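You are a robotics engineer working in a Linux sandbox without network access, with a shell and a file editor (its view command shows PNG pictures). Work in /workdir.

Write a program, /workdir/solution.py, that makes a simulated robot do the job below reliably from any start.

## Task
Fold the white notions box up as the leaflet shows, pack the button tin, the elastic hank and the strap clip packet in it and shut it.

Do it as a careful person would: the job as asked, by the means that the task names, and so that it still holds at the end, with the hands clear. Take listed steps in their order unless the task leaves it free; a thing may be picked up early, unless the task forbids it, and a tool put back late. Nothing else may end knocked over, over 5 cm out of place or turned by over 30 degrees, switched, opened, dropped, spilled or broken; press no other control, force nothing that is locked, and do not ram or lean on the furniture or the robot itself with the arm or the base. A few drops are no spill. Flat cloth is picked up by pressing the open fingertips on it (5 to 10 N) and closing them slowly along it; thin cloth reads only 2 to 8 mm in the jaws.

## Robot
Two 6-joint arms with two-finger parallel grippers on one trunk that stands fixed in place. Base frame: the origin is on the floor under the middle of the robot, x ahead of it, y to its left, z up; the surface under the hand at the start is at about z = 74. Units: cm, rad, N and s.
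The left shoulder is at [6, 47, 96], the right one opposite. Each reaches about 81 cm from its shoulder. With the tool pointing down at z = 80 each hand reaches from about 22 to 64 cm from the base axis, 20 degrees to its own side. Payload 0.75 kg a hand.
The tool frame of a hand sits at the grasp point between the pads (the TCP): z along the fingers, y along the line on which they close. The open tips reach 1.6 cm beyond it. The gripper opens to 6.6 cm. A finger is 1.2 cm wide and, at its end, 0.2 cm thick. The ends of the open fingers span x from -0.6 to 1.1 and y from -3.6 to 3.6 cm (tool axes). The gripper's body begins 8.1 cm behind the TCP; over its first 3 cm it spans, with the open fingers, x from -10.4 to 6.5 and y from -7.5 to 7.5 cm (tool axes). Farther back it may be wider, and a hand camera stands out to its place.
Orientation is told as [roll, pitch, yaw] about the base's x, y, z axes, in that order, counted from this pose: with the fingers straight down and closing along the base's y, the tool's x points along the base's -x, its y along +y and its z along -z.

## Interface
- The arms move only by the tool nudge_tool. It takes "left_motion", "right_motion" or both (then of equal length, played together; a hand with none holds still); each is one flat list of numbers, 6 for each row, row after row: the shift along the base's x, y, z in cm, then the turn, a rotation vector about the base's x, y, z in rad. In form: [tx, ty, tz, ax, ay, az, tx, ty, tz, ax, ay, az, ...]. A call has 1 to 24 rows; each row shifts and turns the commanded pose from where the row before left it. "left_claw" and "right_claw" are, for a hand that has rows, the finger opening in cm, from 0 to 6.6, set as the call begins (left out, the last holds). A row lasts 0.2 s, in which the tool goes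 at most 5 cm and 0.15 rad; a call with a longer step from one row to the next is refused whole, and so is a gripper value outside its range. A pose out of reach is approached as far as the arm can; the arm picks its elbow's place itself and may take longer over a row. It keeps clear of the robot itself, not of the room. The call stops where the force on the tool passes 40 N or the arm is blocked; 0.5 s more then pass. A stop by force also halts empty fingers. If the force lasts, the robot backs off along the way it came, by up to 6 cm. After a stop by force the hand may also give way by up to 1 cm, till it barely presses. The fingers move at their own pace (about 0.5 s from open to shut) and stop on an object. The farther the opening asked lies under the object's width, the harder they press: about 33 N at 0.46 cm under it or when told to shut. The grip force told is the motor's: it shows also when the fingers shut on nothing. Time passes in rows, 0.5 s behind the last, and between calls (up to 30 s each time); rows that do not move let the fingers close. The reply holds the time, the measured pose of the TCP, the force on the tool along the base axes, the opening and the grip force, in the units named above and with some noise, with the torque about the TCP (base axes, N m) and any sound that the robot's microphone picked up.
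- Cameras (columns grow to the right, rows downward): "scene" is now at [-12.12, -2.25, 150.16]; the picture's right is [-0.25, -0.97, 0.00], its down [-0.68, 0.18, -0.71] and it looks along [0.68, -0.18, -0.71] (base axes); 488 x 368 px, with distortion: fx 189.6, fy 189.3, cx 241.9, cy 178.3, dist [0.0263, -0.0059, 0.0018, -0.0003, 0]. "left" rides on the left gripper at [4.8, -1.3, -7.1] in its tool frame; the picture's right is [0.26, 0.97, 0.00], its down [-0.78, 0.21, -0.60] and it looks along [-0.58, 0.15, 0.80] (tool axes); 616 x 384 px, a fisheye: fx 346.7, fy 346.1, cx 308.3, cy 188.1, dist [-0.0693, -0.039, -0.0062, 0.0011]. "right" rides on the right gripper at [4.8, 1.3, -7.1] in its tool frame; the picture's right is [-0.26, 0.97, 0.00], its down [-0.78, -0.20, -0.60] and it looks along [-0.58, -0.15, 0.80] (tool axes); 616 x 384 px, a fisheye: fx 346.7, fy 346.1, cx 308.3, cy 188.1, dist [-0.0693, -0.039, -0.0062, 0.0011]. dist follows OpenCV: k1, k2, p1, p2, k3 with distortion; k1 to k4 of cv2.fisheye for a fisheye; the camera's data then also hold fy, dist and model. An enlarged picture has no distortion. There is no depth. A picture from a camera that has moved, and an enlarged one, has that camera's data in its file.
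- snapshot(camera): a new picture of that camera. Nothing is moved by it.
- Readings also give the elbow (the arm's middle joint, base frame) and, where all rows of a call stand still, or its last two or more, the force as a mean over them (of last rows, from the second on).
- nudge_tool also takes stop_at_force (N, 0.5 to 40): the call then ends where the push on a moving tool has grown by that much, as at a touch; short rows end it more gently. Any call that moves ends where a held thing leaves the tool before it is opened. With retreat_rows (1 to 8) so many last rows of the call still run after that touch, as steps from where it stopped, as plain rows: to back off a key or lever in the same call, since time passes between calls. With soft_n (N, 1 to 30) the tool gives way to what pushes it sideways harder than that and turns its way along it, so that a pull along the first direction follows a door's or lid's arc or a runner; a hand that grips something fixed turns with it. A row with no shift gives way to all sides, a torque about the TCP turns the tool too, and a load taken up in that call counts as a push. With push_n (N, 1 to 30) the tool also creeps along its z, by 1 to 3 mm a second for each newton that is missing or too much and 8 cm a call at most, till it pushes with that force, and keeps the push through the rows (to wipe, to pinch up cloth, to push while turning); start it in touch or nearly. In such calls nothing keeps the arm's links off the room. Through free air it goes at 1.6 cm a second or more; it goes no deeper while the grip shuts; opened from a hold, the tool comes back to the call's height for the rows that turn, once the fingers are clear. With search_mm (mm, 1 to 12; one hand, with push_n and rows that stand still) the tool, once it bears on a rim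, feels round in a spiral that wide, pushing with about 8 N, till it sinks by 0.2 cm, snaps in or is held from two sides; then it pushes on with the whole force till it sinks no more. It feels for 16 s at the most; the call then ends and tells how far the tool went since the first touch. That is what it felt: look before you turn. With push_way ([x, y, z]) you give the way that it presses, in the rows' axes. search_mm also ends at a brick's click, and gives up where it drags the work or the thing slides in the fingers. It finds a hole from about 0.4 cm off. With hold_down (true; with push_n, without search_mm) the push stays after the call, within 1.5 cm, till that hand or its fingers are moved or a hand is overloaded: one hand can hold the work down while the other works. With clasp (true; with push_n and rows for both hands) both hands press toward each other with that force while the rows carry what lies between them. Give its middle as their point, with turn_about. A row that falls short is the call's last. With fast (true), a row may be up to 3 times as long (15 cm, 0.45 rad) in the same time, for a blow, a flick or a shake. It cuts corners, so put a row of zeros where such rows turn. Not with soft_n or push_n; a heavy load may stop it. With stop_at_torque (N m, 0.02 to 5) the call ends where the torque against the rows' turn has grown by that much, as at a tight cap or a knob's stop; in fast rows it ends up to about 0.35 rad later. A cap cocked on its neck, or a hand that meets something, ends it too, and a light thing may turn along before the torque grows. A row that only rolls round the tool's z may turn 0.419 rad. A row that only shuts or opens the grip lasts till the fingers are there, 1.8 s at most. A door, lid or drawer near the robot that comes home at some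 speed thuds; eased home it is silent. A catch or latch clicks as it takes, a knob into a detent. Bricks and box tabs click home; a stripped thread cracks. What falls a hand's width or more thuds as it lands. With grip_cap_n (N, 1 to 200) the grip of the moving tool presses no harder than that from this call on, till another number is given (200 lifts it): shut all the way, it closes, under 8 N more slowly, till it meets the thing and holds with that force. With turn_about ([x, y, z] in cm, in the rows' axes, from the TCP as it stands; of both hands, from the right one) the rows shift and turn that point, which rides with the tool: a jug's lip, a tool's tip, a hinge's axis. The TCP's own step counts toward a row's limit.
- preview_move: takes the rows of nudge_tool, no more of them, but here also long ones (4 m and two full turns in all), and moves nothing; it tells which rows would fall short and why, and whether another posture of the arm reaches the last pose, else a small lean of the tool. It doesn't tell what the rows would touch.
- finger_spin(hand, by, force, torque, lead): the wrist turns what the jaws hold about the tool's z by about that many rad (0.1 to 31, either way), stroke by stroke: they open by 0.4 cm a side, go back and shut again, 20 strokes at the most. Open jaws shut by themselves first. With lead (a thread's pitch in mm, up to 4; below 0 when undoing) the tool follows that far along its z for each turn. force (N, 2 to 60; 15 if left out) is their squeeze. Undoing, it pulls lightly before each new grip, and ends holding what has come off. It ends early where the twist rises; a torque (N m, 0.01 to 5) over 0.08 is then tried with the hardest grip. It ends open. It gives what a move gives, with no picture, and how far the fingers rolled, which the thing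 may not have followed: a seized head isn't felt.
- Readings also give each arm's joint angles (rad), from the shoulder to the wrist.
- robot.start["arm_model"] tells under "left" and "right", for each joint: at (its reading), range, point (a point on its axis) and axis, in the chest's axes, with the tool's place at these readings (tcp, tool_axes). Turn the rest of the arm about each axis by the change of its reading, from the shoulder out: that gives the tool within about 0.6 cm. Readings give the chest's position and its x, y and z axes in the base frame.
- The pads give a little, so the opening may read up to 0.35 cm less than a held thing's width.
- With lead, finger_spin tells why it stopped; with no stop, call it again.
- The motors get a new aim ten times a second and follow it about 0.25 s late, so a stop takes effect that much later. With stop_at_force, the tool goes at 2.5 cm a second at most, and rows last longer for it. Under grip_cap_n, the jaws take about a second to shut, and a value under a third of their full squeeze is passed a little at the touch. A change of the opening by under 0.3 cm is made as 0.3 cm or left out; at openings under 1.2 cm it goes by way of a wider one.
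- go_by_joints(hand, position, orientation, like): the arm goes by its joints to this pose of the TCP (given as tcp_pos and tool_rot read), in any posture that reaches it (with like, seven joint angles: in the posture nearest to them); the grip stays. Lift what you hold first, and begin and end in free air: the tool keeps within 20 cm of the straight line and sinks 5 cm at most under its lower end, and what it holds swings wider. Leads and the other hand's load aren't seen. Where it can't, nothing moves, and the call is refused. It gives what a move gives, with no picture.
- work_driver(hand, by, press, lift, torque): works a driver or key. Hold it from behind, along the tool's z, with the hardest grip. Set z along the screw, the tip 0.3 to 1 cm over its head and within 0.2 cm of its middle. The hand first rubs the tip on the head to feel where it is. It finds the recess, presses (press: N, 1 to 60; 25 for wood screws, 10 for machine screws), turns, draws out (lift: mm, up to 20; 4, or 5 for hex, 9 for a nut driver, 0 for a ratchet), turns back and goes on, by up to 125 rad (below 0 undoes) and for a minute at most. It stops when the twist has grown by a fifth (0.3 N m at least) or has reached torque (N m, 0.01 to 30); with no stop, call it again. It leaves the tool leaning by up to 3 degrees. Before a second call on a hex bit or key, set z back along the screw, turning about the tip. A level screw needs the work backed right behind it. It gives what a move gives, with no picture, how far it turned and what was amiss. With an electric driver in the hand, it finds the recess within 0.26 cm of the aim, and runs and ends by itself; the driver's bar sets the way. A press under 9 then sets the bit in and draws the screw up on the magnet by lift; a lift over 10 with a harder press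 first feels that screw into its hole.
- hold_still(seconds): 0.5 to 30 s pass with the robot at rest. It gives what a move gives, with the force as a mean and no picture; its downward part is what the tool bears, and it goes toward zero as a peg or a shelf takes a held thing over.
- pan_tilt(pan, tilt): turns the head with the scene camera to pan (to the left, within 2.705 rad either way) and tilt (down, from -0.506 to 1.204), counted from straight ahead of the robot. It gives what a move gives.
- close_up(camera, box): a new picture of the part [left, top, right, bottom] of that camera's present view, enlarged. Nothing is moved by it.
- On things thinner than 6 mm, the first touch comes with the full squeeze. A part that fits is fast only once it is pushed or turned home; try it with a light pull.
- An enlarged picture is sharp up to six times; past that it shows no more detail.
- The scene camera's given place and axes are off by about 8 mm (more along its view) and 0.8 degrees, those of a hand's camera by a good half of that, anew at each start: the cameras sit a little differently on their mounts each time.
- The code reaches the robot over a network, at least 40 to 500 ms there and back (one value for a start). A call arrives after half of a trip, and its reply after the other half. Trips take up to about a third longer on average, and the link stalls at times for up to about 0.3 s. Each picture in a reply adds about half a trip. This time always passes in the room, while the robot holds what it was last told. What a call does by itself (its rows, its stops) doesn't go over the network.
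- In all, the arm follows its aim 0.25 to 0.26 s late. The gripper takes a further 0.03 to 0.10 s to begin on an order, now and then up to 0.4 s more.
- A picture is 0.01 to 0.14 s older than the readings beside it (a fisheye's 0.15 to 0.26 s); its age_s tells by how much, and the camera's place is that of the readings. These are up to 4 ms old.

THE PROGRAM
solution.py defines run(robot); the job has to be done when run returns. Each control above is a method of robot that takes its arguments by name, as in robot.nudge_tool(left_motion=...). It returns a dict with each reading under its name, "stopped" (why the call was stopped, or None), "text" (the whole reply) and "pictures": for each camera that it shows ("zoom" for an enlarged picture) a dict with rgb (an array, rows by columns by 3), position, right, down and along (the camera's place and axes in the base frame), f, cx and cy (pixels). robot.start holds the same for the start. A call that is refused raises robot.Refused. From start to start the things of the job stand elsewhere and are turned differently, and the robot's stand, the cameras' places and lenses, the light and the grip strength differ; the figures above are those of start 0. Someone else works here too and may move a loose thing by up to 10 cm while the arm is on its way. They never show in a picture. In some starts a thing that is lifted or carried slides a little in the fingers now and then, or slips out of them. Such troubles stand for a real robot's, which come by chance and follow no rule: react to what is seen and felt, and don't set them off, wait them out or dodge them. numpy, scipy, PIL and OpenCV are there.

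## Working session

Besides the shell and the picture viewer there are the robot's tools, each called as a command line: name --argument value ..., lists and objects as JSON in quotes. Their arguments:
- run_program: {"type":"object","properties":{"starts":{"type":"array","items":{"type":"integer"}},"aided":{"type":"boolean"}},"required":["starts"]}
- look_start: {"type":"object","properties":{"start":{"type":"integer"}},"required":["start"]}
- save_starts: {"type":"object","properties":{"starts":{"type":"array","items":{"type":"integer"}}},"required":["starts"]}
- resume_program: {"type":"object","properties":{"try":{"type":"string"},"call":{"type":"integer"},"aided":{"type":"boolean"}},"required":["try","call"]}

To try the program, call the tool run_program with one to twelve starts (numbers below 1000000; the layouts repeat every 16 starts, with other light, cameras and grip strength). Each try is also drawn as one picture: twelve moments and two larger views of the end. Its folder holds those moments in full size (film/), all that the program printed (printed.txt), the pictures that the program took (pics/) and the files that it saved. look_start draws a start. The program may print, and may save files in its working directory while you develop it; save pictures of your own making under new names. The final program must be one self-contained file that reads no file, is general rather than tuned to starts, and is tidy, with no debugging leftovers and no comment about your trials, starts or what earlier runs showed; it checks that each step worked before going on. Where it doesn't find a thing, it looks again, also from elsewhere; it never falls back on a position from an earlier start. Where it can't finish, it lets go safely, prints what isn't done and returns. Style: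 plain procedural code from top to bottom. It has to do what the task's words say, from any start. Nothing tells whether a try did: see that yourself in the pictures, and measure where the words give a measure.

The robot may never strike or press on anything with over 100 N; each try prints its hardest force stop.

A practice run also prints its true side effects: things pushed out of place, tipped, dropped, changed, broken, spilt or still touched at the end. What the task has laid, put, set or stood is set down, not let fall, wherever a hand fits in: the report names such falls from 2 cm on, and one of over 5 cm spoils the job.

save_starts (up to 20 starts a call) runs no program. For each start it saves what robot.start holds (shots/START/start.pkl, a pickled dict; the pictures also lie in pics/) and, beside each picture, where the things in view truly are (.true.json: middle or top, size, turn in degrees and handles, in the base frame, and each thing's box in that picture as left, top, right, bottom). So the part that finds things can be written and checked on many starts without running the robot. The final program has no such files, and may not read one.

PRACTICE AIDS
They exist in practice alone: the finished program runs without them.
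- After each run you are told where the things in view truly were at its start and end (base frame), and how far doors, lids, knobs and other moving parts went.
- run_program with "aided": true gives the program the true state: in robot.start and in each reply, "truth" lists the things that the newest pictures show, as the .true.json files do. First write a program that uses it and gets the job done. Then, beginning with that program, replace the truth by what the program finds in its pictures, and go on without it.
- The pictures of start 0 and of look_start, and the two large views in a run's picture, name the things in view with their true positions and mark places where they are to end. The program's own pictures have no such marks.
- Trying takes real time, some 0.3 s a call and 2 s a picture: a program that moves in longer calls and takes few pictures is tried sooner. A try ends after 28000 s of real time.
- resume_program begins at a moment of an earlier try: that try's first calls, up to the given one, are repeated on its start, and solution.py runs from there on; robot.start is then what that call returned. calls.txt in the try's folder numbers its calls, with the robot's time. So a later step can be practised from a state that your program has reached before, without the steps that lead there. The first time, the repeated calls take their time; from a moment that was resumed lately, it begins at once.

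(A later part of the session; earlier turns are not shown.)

resume_program --try "015_start10" --call 18 --aided true

```text
start 10: the program ran to its end; ended at 101 s after 66 calls; force stops 1, the hardest at 40 N; side effects: none; picture: runs/023_start10/film.png
truly, at the start (base frame, cm): white notions box middle [40.4, 8.5, 74.1], turned 180.0 degrees; button tin middle [33.7, 36.0, 75.0], turned -88.0 degrees; white notions box inside top [40.4, 8.3, 74.3], turned 180.0 degrees; elastic hank middle [44.0, 38.2, 74.9], turned -96.0 degrees; strap clip packet middle [42.7, -33.1, 75.0], turned -77.0 degrees; white notions box inner wall middle [40.4, 24.2, 74.1], turned to 0.0 degrees (shut 90.0, open 0.0); white notions box wall top middle [40.4, 21.8, 74.1], turned to -0.0 degrees (shut 90.0, open 0.0); white notions box front wall middle [40.4, 19.3, 74.1], turned to -0.0 degrees (shut 90.0, open 0.0); white notions box right front ear middle [30.1, 19.5, 74.1], turned to -0.0 degrees (shut 90.0, open 0.0); white notions box left front ear middle [50.7, 19.5, 74.1], turned to -0.0 degrees (shut 90.0, open 0.0); white notions box right back ear middle [30.1, -2.3, 74.1], turned to 0.0 degrees (shut 90.0, open 0.0); white notions box right side middle [30.1, 8.5, 74.1], turned to 0.0 degrees (shut 90.0, open 0.0); white notions box right lid wing middle [31.0, -12.9, 74.1], turned to 0.0 degrees (shut 90.0, open 0.0); white notions box back wall middle [40.4, -2.4, 74.1], turned to -0.0 degrees (shut 90.0, open 0.0); white notions box lid middle [40.4, -12.7, 74.1], turned to 0.0 degrees (shut 90.0, open 0.0); white notions box left side middle [50.7, 8.4, 74.1], turned to 0.0 degrees (shut 90.0, open 0.0)
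truly, at the end (base frame, cm): white notions box middle [40.4, 8.5, 74.1], turned 180.0 degrees; button tin middle [33.7, 36.0, 75.0], turned -88.0 degrees; white notions box inside top [40.4, 8.3, 74.3], turned 180.0 degrees; elastic hank middle [44.0, 38.2, 74.9], turned -96.0 degrees; strap clip packet middle [42.7, -33.1, 75.0], turned -77.0 degrees; white notions box right side middle [30.1, 8.5, 74.1], turned to 0.0 degrees (shut 90.0, open 0.0); white notions box right back ear middle [30.1, -2.3, 74.1], turned to 0.0 degrees (shut 90.0, open 0.0); white notions box right front ear middle [30.1, 19.5, 74.1], turned to -0.0 degrees (shut 90.0, open 0.0); white notions box back wall middle [40.4, -2.4, 74.1], turned to -0.0 degrees (shut 90.0, open 0.0); white notions box front wall middle [40.4, 19.3, 74.1], turned to -0.0 degrees (shut 90.0, open 0.0); white notions box right lid wing middle [31.0, -12.9, 74.1], turned to 0.0 degrees (shut 90.0, open 0.0); white notions box lid middle [40.4, -12.7, 74.1], turned to 0.0 degrees (shut 90.0, open 0.0); white notions box wall top middle [40.4, 21.8, 74.1], turned to -0.0 degrees (shut 90.0, open 0.0); white notions box lid flap middle [40.4, -22.5, 74.1], turned to 0.0 degrees (shut 90.0, open 0.0); white notions box inner wall middle [40.4, 24.2, 74.1], turned to 0.0 degrees (shut 90.0, open 0.0); white notions box left lid wing middle [49.7, -13.0, 74.1], turned to 0.0 degrees (shut 90.0, open 0.0)
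truly, parts that move: white notions box inner wall turns from 90 (shut) to 0 (open) degrees: 0 at the start, 0 to 0 on the way, 0 at the end; white notions box wall top turns from 90 (shut) to 0 (open) degrees: -0 at the start, -0 to -0 on the way, -0 at the end; white notions box front wall turns from 90 (shut) to 0 (open) degrees: -0 at the start, -0 to -0 on the way, -0 at the end; white notions box right front ear turns from 90 (shut) to 0 (open) degrees: -0 at the start, -0 to -0 on the way, -0 at the end; white notions box left front ear turns from 90 (shut) to 0 (open) degrees: -0 at the start, -0 to -0 on the way, -0 at the end; white notions box right back ear turns from 90 (shut) to 0 (open) degrees: 0 at the start, 0 to 0 on the way, 0 at the end; white notions box right side turns from 90 (shut) to 0 (open) degrees: 0 at the start, 0 to 0 on the way, 0 at the end; white notions box right lid wing turns from 90 (shut) to 0 (open) degrees: 0 at the start, 0 to 0 on the way, 0 at the end
.4  10.8  21.2   0.52  0.2  -0.45]
1 [ 1.87  0.95 -0.  ] (0, 0, 0) [-15.08  -0.15  -0.02] [ 0.48  1.74 -0.19 -0.25 -0.72 -1.2 ] [-7.7  13.2  19.7   0.19 -0.09  0.13]
1 [ 0.11 -0.22  0.  ] (0, 0, 0) [-15.08  -0.15  -0.02] [ 0.58  1.94 -0.69 -0.34 -0.72 -0.69] [-7.7  13.1  18.7   0.14 -0.06  0.15]
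1 [ 0.11 -0.22  0.  ] (0, 0, 0) [-15.07  -0.16  -0.03] [ 0.63  1.95 -0.77 -0.08 -1.2  -0.67] [-10.3   16.6   20.2    0.2   -0.04   0.13]
1 [-0.23  0.45 -0.  ] (0, 0, 0) [-15.07  -0.16  -0.02] [ 0.48  1.44  0.36 -0.02 -1.37 -1.05] [ 1.1   5.5  20.3   0.44  0.27 -0.21]
1 [-0.11  0.22 -0.  ] (0, 0, 0) [-15.07  -0.15  -0.02] [ 0.4   1.36  0.62 -0.09 -1.1  -1.04] [ 2.4   2.8  17.6   0.38  0.19 -0.2 ]
1 [-0.11  0.22 -0.  ] (0, 0, 0) [-15.1   -0.14  -0.01] [ 0.33  1.3   0.81 -0.3  -0.82 -0.84] [ 4.2  -1.8  14.4   0.32  0.16 -0.22]
1 [ 0.23 -0.45  0.  ] (0, 0, 0) [-15.09  -0.15  -0.01] [ 0.49  1.73 -0.19 -0.31 -0.77 -0.55] [-7.2  12.9  18.8   0.14 -0.11  0.14]
1 [0, 0, 0] [ 0.04  0.02 -0.  ] [-15.08  -0.16  -0.06] [ 0.41  1.73 -0.27 -0.41 -0.53 -0.53] [-6.8  12.5  18.4   0.11 -0.1   0.09]
1 [0, 0, 0] [-0.07 -0.04  0.  ] [-15.08  -0.13   0.  ] [ 0.43  1.62  0.24  0.43 -1.25 -1.63] [ 0.8   7.8  21.5   0.47  0.26 -0.21]
1 [0, 0, 0] [ 0.04  0.02 -0.  ] [-15.07  -0.13   0.  ] [ 0.57  1.88 -0.5  -0.58 -0.45 -0.41] [-7.3  12.8  18.8   0.12 -0.08  0.11]
1 [0, 0, 0] [ 0.02 -0.04  0.  ] [-15.07  -0.17  -0.02] [ 0.52  1.33  0.27 -0.36 -1.55 -0.53] [ 0.1   6.7  18.4   0.33  0.37 -0.11]
1 [0, 0, 0] [-0.04  0.07 -0.  ] [-15.07  -0.13  -0.02] [ 0.45  1.89 -0.19  0.04 -0.48 -1.18] [-6.3  12.1  18.1   0.24 -0.18 -0.06]
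1 [0, 0, 0] [ 0.02 -0.04  0.  ] [-15.05  -0.14  -0.01] [ 0.65  1.37  0.39 -0.32 -1.57 -0.97] [-1.5   8.4  18.3   0.27  0.31 -0.09]
1 [0, 0, 0] [0.   0.   0.04] [-15.05  -0.14  -0.01] [ 0.54  1.36  0.58  0.28 -1.69 -0.51] [ 1.5   4.6  18.    0.39  0.25 -0.31]
1 [0, 0, 0] [-0.   -0.   -0.08] [-15.1   -0.16  -0.02] [ 0.41  1.76 -0.24 -0.37 -0.66 -1.29] [-8.3  11.3  16.4   0.1  -0.13  0.17]
1 [0, 0, 0] [0.   0.   0.04] [-15.06  -0.17  -0.03] [ 0.38  1.52  0.27  0.14 -1.19 -0.63] [ 1.3   3.7  17.4   0.39  0.2  -0.27]
1 [0, 0, 0.4] (0, 0, 0) [-15.09  -0.16  -0.02] [ 0.37  1.06  0.22 -0.07 -0.73 -0.42] [ 3.8  -0.2  10.5   0.25  0.19 -0.22]
1 [0, 0, 0.4] (0, 0, 0) [-15.11  -0.16  -0.01] [ 0.37  0.54  0.26 -0.3  -0.4  -0.29] [ 2.8  -0.7   6.7   0.08  0.    0.  ]
1 [0, 0, 0.4] (0, 0, 0) [-15.14  -0.16   0.02] [ 0.27  0.11  0.24 -0.28  0.06 -0.36] [ 3.1  -2.3   1.6  -0.03  0.03 -0.01]
```

```bash
cd /workdir; cut -c1-190 $(ls -d runs/*|tail -1)/printed.txt | head -32
```

```text
0 [0, 0, -0.3] (0, 0, 0) [-15.46  11.75   0.2 ] [-0.24  1.36 -0.12  0.11 -0.78  1.36] [-5.5   8.8  20.9  -0.63  1.25 -0.45]
0 [0, 0, -0.3] (0, 0, 0) [-15.43  11.63   0.16] [-0.26  1.82 -0.12  0.   -0.92  1.94] [-6.3  10.2  27.7  -0.86  1.58 -0.54]
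0 [0, 0, -0.3] (0, 0, 0) [-15.36  11.48   0.16] [-0.28  2.34 -0.12  0.   -1.03  2.54] [-7.3  12.6  35.9  -1.09  1.93 -0.69]
0 [ 0.57  0.41 -0.  ] (0, 0, 0) [-15.35  11.44   0.15] [-1.43  2.33 -0.15 -0.36 -0.9   1.76] [-10.2    9.1   33.3   -0.85   1.68  -0.58]
0 [ 0.57  0.41 -0.  ] (0, 0, 0) [-15.38  11.4    0.11] [-2.64  2.28 -0.2  -0.67 -0.76  0.94] [-14.6    7.4   33.9   -0.76   1.25  -0.38]
0 [ 0.57  0.41 -0.  ] (0, 0, 0) [-15.38  11.36   0.09] [-3.82  2.32 -0.33 -0.98 -0.55  0.03] [-19.4    5.1   33.4   -0.63   0.83  -0.32]
0 [-1.14 -0.82  0.  ] (0, 0, 0) [-15.4   11.38   0.09] [-1.42  2.22 -0.11 -0.8  -0.83  2.39] [-10.9   10.    32.2   -1.15   1.44  -0.34]
   STOP stopped in row 2 (left hand): the force on the tool passed its limit at 40 N (the readings are from after the stop) (hand on the robot's body); the co
0 [-1.14 -0.82  0.  ] (0, 0, 0) [-15.25  11.46  -0.07] [ 1.25  1.81  0.14 -0.45 -0.87  3.84] [ 1.6  -0.7  -2.4   0.   -0.07  0.06]
0 [-0.57 -0.41  0.  ] (0, 0, 0) [-15.3   11.52  -0.06] [ 2.43  1.85  0.1  -0.33 -1.07  5.02] [ 6.5   0.1  -5.1  -0.09  0.25  0.07]
0 [-0.57 -0.41  0.  ] (0, 0, 0) [-15.33  11.51  -0.05] [ 3.59  1.88  0.07 -0.26 -1.16  6.29] [ 7.8   5.8  -0.2  -0.31  0.82 -0.16]
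0 [ 1.71  1.22 -0.  ] (0, 0, 0) [-14.88  11.77  -0.05] [ 0.84  1.86  0.14 -0.48 -1.01  4.55] [ 2.1  -3.3  -2.6  -0.05 -0.14 -0.07]
0 [ 0.15 -0.2   0.  ] (0, 0, 0) [-14.92  11.85  -0.06] [ 0.89  2.07 -0.35 -0.57 -1.05  4.67] [-3.8   4.1   0.1  -0.14 -0.22 -0.03]
0 [ 0.15 -0.2   0.  ] (0, 0, 0) [-14.73  11.59   0.09] [ 0.92  2.37 -0.44 -0.71 -0.97  4.88] [-3.8   4.9   1.7  -0.18 -0.15  0.02]
0 [-0.29  0.41 -0.  ] (0, 0, 0) [-14.85  11.74   0.02] [ 0.87  1.83  0.44 -0.6  -1.51  4.64] [ 3.1  -3.6  -1.9   0.19  0.14 -0.03]
0 [-0.15  0.2  -0.  ] (0, 0, 0) [-14.93  11.96  -0.11] [ 0.96  1.52  0.64 -0.49 -1.58  4.64] [ 4.8  -6.1  -2.4   0.19  0.12 -0.11]
0 [-0.15  0.2  -0.  ] (0, 0, 0) [-15.07  12.14  -0.08] [ 1.    1.6   0.56 -0.62 -1.43  4.79] [ 4.8  -6.9  -3.2   0.21  0.13 -0.11]
0 [ 0.29 -0.41  0.  ] (0, 0, 0) [-15.05  12.07  -0.02] [ 0.99  2.1  -0.28 -0.69 -1.25  4.98] [-3.1   3.4  -0.7  -0.18 -0.17 -0.01]
0 [0, 0, 0] [ 0.03  0.02 -0.  ] [-14.9   12.05   0.21] [ 0.79  2.62 -0.49 -0.12 -0.94  4.13] [-4.9   5.6   2.4  -0.16 -0.17  0.03]
0 [0, 0, 0] [-0.07 -0.05  0.  ] [-14.88  11.81  -0.05] [ 0.89  1.69  0.45  0.14 -1.76  4.04] [ 3.5  -3.2  -0.8   0.27  0.13 -0.07]
0 [0, 0, 0] [ 0.03  0.02 -0.  ] [-14.9   11.9    0.23] [ 1.02  2.59 -0.41 -0.69 -0.88  5.02] [-5.1   5.2   2.5  -0.23 -0.14  0.08]
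0 [0, 0, 0] [ 0.02 -0.03  0.  ] [-14.85  11.84   0.27] [ 1.14  2.53 -0.32 -1.01 -1.1   5.14] [-2.9   3.9   0.4  -0.02  0.01  0.06]
0 [0, 0, 0] [-0.05  0.07 -0.  ] [-15.01  11.89   0.24] [ 0.68  2.71 -0.4  -0.22 -0.85  4.  ] [-3.2   3.2   3.3   0.09  0.01 -0.11]
0 [0, 0, 0] [ 0.02 -0.03  0.  ] [-14.85  11.91   0.23] [ 1.16  2.53 -0.25 -0.85 -1.1   4.76] [-1.5   2.2   1.5   0.15  0.22  0.04]
0 [0, 0, 0] [0.   0.   0.04] [-14.86  11.87   0.23] [ 1.02  2.47 -0.16 -0.52 -1.16  4.85] [-1.4   1.7   1.8   0.11  0.13  0.02]
0 [0, 0, 0] [-0.   -0.   -0.08] [-14.85  11.93   0.23] [ 1.05  2.49 -0.2  -0.52 -1.25  4.13] [-4.6   6.1   2.2  -0.2  -0.11  0.09]
0 [0, 0, 0] [0.   0.   0.04] [-14.85  11.92   0.24] [ 1.04  2.47 -0.13 -0.47 -1.33  4.82] [-4.    5.1   2.8  -0.05 -0.01  0.06]
0 [0, 0, 0.4] (0, 0, 0) [-14.92  12.03   0.22] [ 1.01  1.64  0.11 -0.43 -1.36  4.76] [-2.1   2.5  -2.   -0.22 -0.12  0.05]
0 [0, 0, 0.4] (0, 0, 0) [-14.93  12.13   0.34] [ 1.04  1.18  0.05 -0.4  -1.02  4.78] [ 1.5  -1.   -6.6  -0.19 -0.11  0.09]
0 [0, 0, 0.4] (0, 0, 0) [-14.94  12.17   0.84] [ 1.08  1.35  0.03 -0.52 -1.24  4.8 ] [ 1.   -1.4  -7.   -0.21 -0.1   0.13]
1 [0, 0, -0.3] (0, 0, 0) [-15.14  -0.11   0.03] [ 0.15  1.06  0.04  0.35 -0.36 -0.61] [-4.8   7.5   8.8   0.14 -0.02 -0.09]
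1 [0, 0, -0.3] (0, 0, 0) [-15.11  -0.12   0.02] [ 0.23  1.38  0.07  0.35 -0.7  -0.8 ] [-5.1   9.5  13.4   0.21 -0.04 -0.12]
```

```bash
cd /workdir; ls; ls dev src; wc -l src/*.py dev/*.py; cat src/a_base.py src/b_model.py
```

```text
__pycache__
build.sh
dev
mont.py
pics
runs
shots
solution.py
src
start0
tmp
dev:
an8.py
an8b.py
an8c.py
armerr.pkl
armerr.py
armfit.py
boxposes.npy
dbg.py
e1.py
e10.py
e2.py
e3.py
e4.py
e5.py
e6.py
e7.py
e8.py
e9.py
finger.pkl
fitdims.py
fitfinger.py
kin.py
lib.py
lib0.py
model.py
ortho.py
plot.py
tips.py
vision.py

src:
a_base.py
b_model.py
c_arm.py
d_vision.py
   69 src/a_base.py
  144 src/b_model.py
  218 src/c_arm.py
  249 src/d_vision.py
    8 dev/an8.py
   29 dev/an8b.py
   30 dev/an8c.py
   39 dev/armerr.py
   30 dev/armfit.py
   65 dev/dbg.py
   16 dev/e1.py
   22 dev/e10.py
   19 dev/e2.py
   29 dev/e3.py
   17 dev/e4.py
    3 dev/e5.py
   21 dev/e6.py
   48 dev/e7.py
   32 dev/e8.py
   27 dev/e9.py
   27 dev/fitdims.py
   63 dev/fitfinger.py
   24 dev/kin.py
    4 dev/lib.py
   84 dev/lib0.py
   90 dev/model.py
   21 dev/ortho.py
   14 dev/plot.py
   22 dev/tips.py
   52 dev/vision.py
 1516 total
"""Fold the notions box, pack it and shut it.

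Lengths are in cm, fold angles in degrees. In the box's own frame x points away from the robot,
y towards the double front wall and z up; the lid lies on the side of negative y.
"""
from types import SimpleNamespace

import cv2
import numpy as np
from scipy.ndimage import map_coordinates
from scipy.spatial import ConvexHull
from scipy.spatial.transform import Rotation

HANDS = ('left', 'right')
UP = np.array([0.0, 0.0, 1.0])
S = SimpleNamespace()


class Trouble(Exception):
    """A step can't be finished."""


# ---------------------------------------------------------------- geometry

def unit(v):
    return np.asarray(v, float) / np.linalg.norm(v)


def turn(vector):
    return Rotation.from_rotvec(vector).as_matrix()


def turn_vector(matrix):
    return Rotation.from_matrix(matrix).as_rotvec()


def wrap(angle):
    return (angle + np.pi) % (2 * np.pi) - np.pi


def tool_axes(fingers, closing):
    """Tool axes for fingers that point one way and close, as nearly as they can, along another."""
    z = unit(fingers)
    y = unit(np.asarray(closing, float) - z * np.dot(closing, z))
    return np.column_stack([np.cross(y, z), y, z])


def inside(points, outline):
    """Which of the points lie in the polygon."""
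    a = np.asarray(outline, float)
    b = np.roll(a, -1, axis=0)
    x, y = points[:, :1], points[:, 1:2]
    crosses = (a[:, 1] > y) != (b[:, 1] > y)
    at = a[:, 0] + (y - a[:, 1]) * (b[:, 0] - a[:, 0]) / (b[:, 1] - a[:, 1] + 1e-12)
    return (crosses & (x < at)).sum(1) % 2 == 1


def mirror(points):
    return [(-x, y) for x, y in points[::-1]]


def both(half):
    return half + mirror(half)


def block(xs, ys, zs):
    return [(x, y, z) for x in xs for y in ys for z in zs]


# ---------------------------------------------------------------- the box

TABLE = 74.0
HALF = 0.15
SIDE = [(8.15, -8.35), (12.35, -8.35), (12.35, 8.35), (8.15, 8.35)]
FRONT_EAR = [(8.4, 8.32), (12.2, 8.32), (12.2, 11.78), (11.18, 13.8), (8.4, 13.8)]
BACK_EAR = [(8.4, -13.28), (11.2, -13.28), (12.18, -11.3), (12.18, -8.33), (8.4, -8.33)]
WING = [(7.7, -28.5), (11.15, -27.15), (11.15, -17.32), (10.52, -16.05), (9.83, -14.95), (9.07, -14.11),
        (8.35, -13.65), (7.7, -13.5)]
INNER_WALL = [(7.8, 13.63), (7.5, 17.6), (6.16, 17.6), (6.02, 17.9), (2.9, 17.9), (2.72, 17.6)]
SLOT = [(2.65, 8.15), (6.25, 8.15), (6.25, 7.72), (2.65, 7.72)]

# Each panel of the flat blank: the panel it hangs on, a point of its crease, the way it runs from there, its outline.
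PANELS = {
    'floor': (None, (0, 0), (0, 0), both([(8.15, -8.68), (8.15, 8.65)])),
    'far side': ('floor', (8.15, 0), (1, 0), SIDE),
    'near side': ('floor', (-8.15, 0), (-1, 0), mirror(SIDE)),
    'far front ear': ('far side', (10.3, 8.32), (0, 1), FRONT_EAR),
    'near front ear': ('near side', (-10.3, 8.32), (0, 1), mirror(FRONT_EAR)),
    'far back ear': ('far side', (10.3, -8.33), (0, -1), BACK_EAR),
    'near back ear': ('near side', (-10.3, -8.33), (0, -1), mirror(BACK_EAR)),
    'front wall': ('floor', (0, 8.65), (0, 1), both([(8.22, 8.65), (8.22, 12.95)])),
    'wall top': ('front wall', (0, 12.95), (0, 1), both([(7.8, 12.95), (7.8, 13.63)])),
    'inner wall': ('wall top', (0, 13.63), (0, 1), both(INNER_WALL)),
    'back wall': ('floor', (0, -8.68), (0, -1), both([(8.1, -12.98), (8.1, -8.68)])),
    'lid': ('back wall', (0, -12.98), (0, -1), both([(7.7, -29.28), (7.7, -12.98)])),
    'far wing': ('lid', (7.7, -21), (1, 0), WING),
    'near wing': ('lid', (-7.7, -21), (-1, 0), mirror(WING)),
    'flap': ('lid', (0, -29.28), (0, -1), both([(6.05, -32.6), (7.16, -29.28)])),
}
NAMES = list(PANELS)
PIVOT = np.array([[*PANELS[n][1], 0.0] for n in NAMES])
HINGE = np.array([[PANELS[n][2][1], -PANELS[n][2][0], 0.0] for n in NAMES])


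def ancestors(name):
    return [] if name is None else [name] + ancestors(PANELS[name][0])


CARRIES = np.array([[hinge in ancestors(panel) for hinge in NAMES] for panel in NAMES])


def cut_edges(step=0.35):
    """Points on the blank's cut edges: their panels, their places and the outward directions."""
    found = []
    loops = [(k, PANELS[n][3]) for k, n in enumerate(NAMES)] + [(0, SLOT), (0, mirror(SLOT))]
    for number, (k, outline) in enumerate(loops):
        for a, b in zip(np.array(outline), np.roll(outline, -1, axis=0)):
            length = np.linalg.norm(b - a)
            out = np.array([b[1] - a[1], a[0] - b[0]]) / length
            count = int(length / step + 0.3)
            for p in a + np.outer((np.arange(count) + 0.5) / max(count, 1), b - a):
                joined = any(inside((p + 0.08 * out)[None], PANELS[n][3])[0] for n in NAMES)
                if number >= len(NAMES) or not joined:
                    found.append([k, *p, 0, *out, 0])
    found = np.array(found)
    return found[:, 0].astype(int), found[:, 1:4], found[:, 4:7]


EDGE_PANEL, EDGE_AT, EDGE_OUT = cut_edges()


def panel_frames(place, folds):
    """The rotations and offsets that carry the flat panels into the base frame (folds in rad)."""
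    turns = turn(HINGE * folds[:, None])
    Rs, ts = [turn(UP * place[2])], [np.array([place[0], place[1], TABLE + HALF])]
    for k in range(1, len(NAMES)):
        parent = NAMES.index(PANELS[NAMES[k]][0])
        Rs.append(Rs[parent] @ turns[k])
        ts.append(ts[parent] + Rs[parent] @ (PIVOT[k] - turns[k] @ PIVOT[k]))
    return np.array(Rs), np.array(ts)


def carried(frames, panels, points):
    return np.einsum('nij,nj->ni', frames[0][panels], points) + frames[1][panels]


def seen_edges(frames, eye):
    """The edge points on the faces that are turned to the eye, and which of them no panel hides."""
    Rs, ts = frames
    face = np.sign(np.einsum('ki,ki->k', Rs[:, :, 2], eye - ts))
    local = EDGE_AT + np.outer(face[EDGE_PANEL] * HALF, UP)
    points = carried(frames, EDGE_PANEL, local)
    sight = eye - points
    seen = np.abs(np.einsum('ni,ni->n', Rs[EDGE_PANEL, :, 2], sight)) > 0.12 * np.linalg.norm(sight, axis=1)
    for k, name in enumerate(NAMES):
        a, e = (points - ts[k]) @ Rs[k], (eye - ts[k]) @ Rs[k]
        for level in (-HALF, HALF):
            t = (level - a[:, 2]) / (e[2] - a[:, 2])
            hit = a + t[:, None] * (e - a)
            seen &= ~((t > 1e-4) & (t < 1) & (EDGE_PANEL != k) & inside(hit, PANELS[name][3]))
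    return local, seen


# ---------------------------------------------------------------- what is believed

# One vector holds the box's place, its folds, both arms' joint offsets and the head camera's error.
PLACE = slice(0, 3)
FOLDS = slice(3, 18)
OFFSET = {'left': slice(18, 24), 'right': slice(24, 30)}
HEAD = slice(30, 36)


def reset_belief():
    S.x = np.zeros(36)
    joints = np.radians([2.5, 0.6, 0.8, 5, 3, 4])
    S.cov = np.diag(np.r_[10, 10, 1, np.full(15, 0.004), joints, joints, 0.8, 0.8, 0.8, 0.015, 0.015, 0.015] ** 2)


def fold(name):
    return np.degrees(S.x[FOLDS][NAMES.index(name)])


def fold_doubt(name):
    return np.degrees(np.sqrt(np.diag(S.cov)[FOLDS][NAMES.index(name)]))


def expect(name, angle, doubt):
    """Forget what was seen of a fold and take it to be at about this angle."""
    k = FOLDS.start + NAMES.index(name)
    S.x[k] = np.radians(angle)
    S.cov[k, :] = S.cov[:, k] = 0
    S.cov[k, k] = np.radians(doubt) ** 2


def loosen(shift, folds=0.0):
    """Allow for the box having slid, and its folds having changed, by about this much."""
    S.cov[PLACE, PLACE] += np.diag([shift, shift, shift / 10]) ** 2
    S.cov[FOLDS, FOLDS] += np.diag((np.abs(S.x[FOLDS]) > 0.1) * np.radians(folds)) ** 2


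def box_axes():
    return turn(UP * S.x[2])


def at_box(point):
    """A point of the box's frame, whose z counts from the table, in the base frame."""
    return box_axes() @ np.asarray(point, float) + [S.x[0], S.x[1], TABLE]


def in_box(point):
    return (np.asarray(point, float) - [S.x[0], S.x[1], TABLE]) @ box_axes()
```

```bash
cd /workdir; cat src/c_arm.py
```

```text
# ---------------------------------------------------------------- the arms

TIP = np.array([0.3, 0.0, 1.6])
FINGER = [(x, y, z) for z, xs, ys in ((1.6, (-0.2, 0.8), (0.0, 0.2)), (-3.7, (-2.05, 2.15), (0.45, 2.1)),
                                      (-5.4, (-2.75, 3.25), (0.6, 2.8)), (-8.0, (-2.15, 2.65), (0.6, 2.8)))
          for x in xs for y in ys]
HAND_BODY = [block((-2.3, 2.8), (-7.7, 7.7), (-11, -8)), block((-3, 3.5), (-3, 3), (-22, -8)),
             block((-10.5, 0), (-2.8, 2.8), (-15.5, -9.5)), block((2, 6.3), (-2.6, 2.6), (-9.5, -5.8))]
OPEN = 6.6


def load_arm(hand):
    model = S.robot.start['arm_model'][hand]
    used = [k for k, axis in enumerate(model['axis']) if np.any(axis)]
    chest = np.array(S.robot.start['chest position'])
    return SimpleNamespace(
        used=used, at=np.array(model['at'])[used], range=np.array(model['range'])[used],
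        axis=np.array([unit(model['axis'][k]) for k in used]), point=np.array(model['point'])[used] + chest,
        tcp=np.array(model['tcp']) + chest, axes=Rotation.from_matrix(np.array(model['tool_axes']).T).as_matrix(),
        aim=None, lead=np.zeros(6), sent=None, moves=0, slack=np.zeros(6), mount=None)


def chain(hand, q):
    """The TCP, the tool axes, and the joints' axes and points at these joint angles."""
    arm = S.arm[hand]
    R, t, axes, points = np.eye(3), np.zeros(3), [], []
    for axis, point, T in zip(arm.axis, arm.point, turn(arm.axis * (q - arm.at)[:, None])):
        axes.append(R @ axis)
        points.append(R @ point + t)
        t, R = t + R @ (point - T @ point), R @ T
    return R @ arm.tcp + t, R @ arm.axes, np.array(axes), np.array(points)


def solve_joints(hand, pose, q):
    """Joint angles near q for a pose of the TCP, and by how much they miss it."""
    low, high = S.arm[hand].range.T
    for _ in range(50):
        p, R, axes, points = chain(hand, q)
        miss = np.r_[pose[0] - p, 20 * turn_vector(pose[1] @ R.T)]
        if np.abs(miss).max() < 2e-3:
            break
        J = np.vstack([np.cross(axes, p - points).T, 20 * axes.T])
        step = np.linalg.solve(J.T @ J + 0.1 * np.eye(6), J.T @ miss)
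        q = np.clip(q + step / max(1.0, np.abs(step).max() / 0.3), low + 0.12, high - 0.12)
    return q, np.abs(miss).max()


def posture(hand, pose):
    """Joint angles for a pose anywhere in reach, with the wrist not flipped; None if there are none."""
    for roll in (0.0, 2.0, -2.0):
        q, miss = solve_joints(hand, pose, np.array([0.7, 0.5, 1.2, 0.0, 1.2, roll]))
        if miss < 0.02 and abs(q[3]) < 2.0:
            return q
    return None


def read_pose(hand):
    angles = Rotation.from_euler('xyz', S.reading[hand + '_tool_rot']).as_matrix()
    return np.array(S.reading[hand + '_tcp_pos'], float), angles @ np.diag([-1.0, 1.0, -1.0])


def read_joints(hand):
    """The motors' joint angles, worked out from the pose reading, which is the finer one."""
    return solve_joints(hand, read_pose(hand), np.array(S.reading[hand + '_joint angles'])[S.arm[hand].used])[0]


def offset(hand):
    return S.x[OFFSET[hand]] + S.arm[hand].slack


def pose_now(hand):
    """Where the TCP truly is."""
    return chain(hand, read_joints(hand) + offset(hand))[:2]


def pose_aimed(hand):
    """Where the TCP would be if nothing were in its way."""
    return chain(hand, S.arm[hand].aim + offset(hand))[:2]


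def tip_now(hand, point=TIP):
    p, R = pose_now(hand)
    return p + R @ point


def opening(hand):
    return S.reading[hand + '_grip_width']


def note(reply):
    if 'left_tcp_pos' in reply:
        S.reading = reply
    return reply


def give(hand, q):
    """How far the joints sag under the arm's weight, and how far friction lets them lag."""
    p, R, axes, points = chain(hand, q)
    elbow, grip = (np.cross(axes, centre - points)[:, 2] / 100 for centre in (points[2], p - 10 * R[:, 2]))
    sag = -np.array([0, 1.98, 0.99, 5.88, 3.07, 0]) * grip - [0, 1.32 * elbow[1], 0, 0, 0, 0]
    return np.radians(sag), np.radians([0.04, 0.13 + 1.4 * abs(grip[1]), 0.42, 0.2, 0.18, 0.22])


def command_for(hand, q):
    """The pose to ask for, so that the motors come to rest at these angles."""
    return chain(hand, q + S.arm[hand].lead - give(hand, q)[0])[:2]


def start_from_here(hand):
    """Take the arm's aim to be where it stands."""
    arm = S.arm[hand]
    arm.aim, arm.lead, arm.moves = read_joints(hand), np.zeros(6), 0
    arm.sent = command_for(hand, arm.aim)


def in_free_air(hand):
    """After a move on which the hand touched nothing, learn what the arm was truly told."""
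    arm = S.arm[hand]
    q = read_joints(hand)
    gain = 1.0 if arm.moves == 0 else 0.5
    p, R = command_for(hand, q)
    arm.sent = arm.sent[0] + gain * (p - arm.sent[0]), turn(gain * turn_vector(R @ arm.sent[1].T)) @ arm.sent[1]
    arm.aim, arm.moves = q, arm.moves + 1


def drive(paths, claws=None, **options):
    """Play paths of true joint angles, one set to a row, leading each joint by its sag and friction.

    Returns why the motion was stopped, or None.
    """
    count = max(len(path) for path in paths.values())
    for first in range(0, count, 24):
        call = dict(options)
        for hand, path in paths.items():
            arm, rows = S.arm[hand], []
            for k in range(first, min(first + 24, count)):
                aim = path[min(k, len(path) - 1)] - offset(hand)
                lag = give(hand, aim)[1]
                arm.lead, arm.aim = np.clip(arm.lead + 8 * (aim - arm.aim), -lag, lag), aim
                p, R = command_for(hand, aim)
                step, swing = p - arm.sent[0], turn_vector(R @ arm.sent[1].T)
                over = max(1.0, np.linalg.norm(step) / 4.9, np.linalg.norm(swing) / 0.148)
                arm.sent = arm.sent[0] + step / over, turn(swing / over) @ arm.sent[1]
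                rows += [*step / over, *swing / over]
            call[hand + '_motion'] = [float(v) for v in rows]
            if claws and hand in claws:
                call[hand + '_claw'] = float(claws[hand])
        stopped = note(S.robot.nudge_tool(**call))['stopped']
        if stopped:
            for hand in HANDS:
                start_from_here(hand)
            return stopped
    return None


def line_path(hand, poses, pace):
    """Joint angles along straight lines through the poses, at this many cm to a row."""
    q = S.arm[hand].aim + offset(hand)
    p, R = chain(hand, q)[:2]
    path = []
    for p_next, R_next in poses:
        swing = turn_vector(R_next @ R.T)
        count = max(1, int(np.ceil(max(np.linalg.norm(p_next - p) / pace, np.linalg.norm(swing) / min(0.11, 0.1 * pace)))))
        for t in np.arange(1, count + 1) / count:
            q, miss = solve_joints(hand, (p + t * (p_next - p), turn(t * swing) @ R), q)
            if miss > 0.5:
                raise Trouble(f'the {hand} hand does not reach {np.round(p_next, 1)}')
            path.append(q)
        p, R = p_next, R_next
    return path


def glide(hand, poses, pace=1.0, claw=None, **options):
    return drive({hand: line_path(hand, poses, pace)}, None if claw is None else {hand: claw}, **options)


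def shift(hand, by, pace=1.0, **options):
    p, R = pose_aimed(hand)
    return glide(hand, [(p + by, R)], pace, **options)


def settle(hand, pose, within=0.17, tries=3):
    """Correct the hand, which touches nothing, until it stands at the pose."""
    for _ in range(tries):
        p, R = pose_now(hand)
        if np.linalg.norm(pose[0] - p) < within and np.linalg.norm(turn_vector(pose[1] @ R.T)) < 0.02:
            return
        glide(hand, [pose], 1.5)
        in_free_air(hand)


def joint_path(hand, pose):
    """Joint angles from here to a pose, with all joints turning evenly."""
    goal = posture(hand, pose)
    if goal is None:
        raise Trouble(f'the {hand} hand does not reach {np.round(pose[0], 1)}')
    start = S.arm[hand].aim + offset(hand)
    fine = [chain(hand, start + t * (goal - start))[:2] for t in np.linspace(0, 1, 11)]
    rate = max(max(np.linalg.norm(b[0] - a[0]) / 3.5, np.linalg.norm(turn_vector(b[1] @ a[1].T)) / 0.115)
               for a, b in zip(fine, fine[1:]))
    count = max(1, int(np.ceil(10 * rate)))
    return [start + (goal - start) * k / count for k in range(1, count + 1)]


def travel(poses, claws=None):
    """Swing one or both hands through free air."""
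    stopped = drive({hand: joint_path(hand, pose) for hand, pose in poses.items()}, claws)
    for hand in poses:
        in_free_air(hand)
    return stopped


def box_pose(point, fingers, closing, on_hand=TIP):
    """The pose that puts a point of the hand at a point of the box, with directions in the box's frame."""
    R = box_axes() @ tool_axes(fingers, closing)
    return at_box(point) - R @ on_hand, R
```

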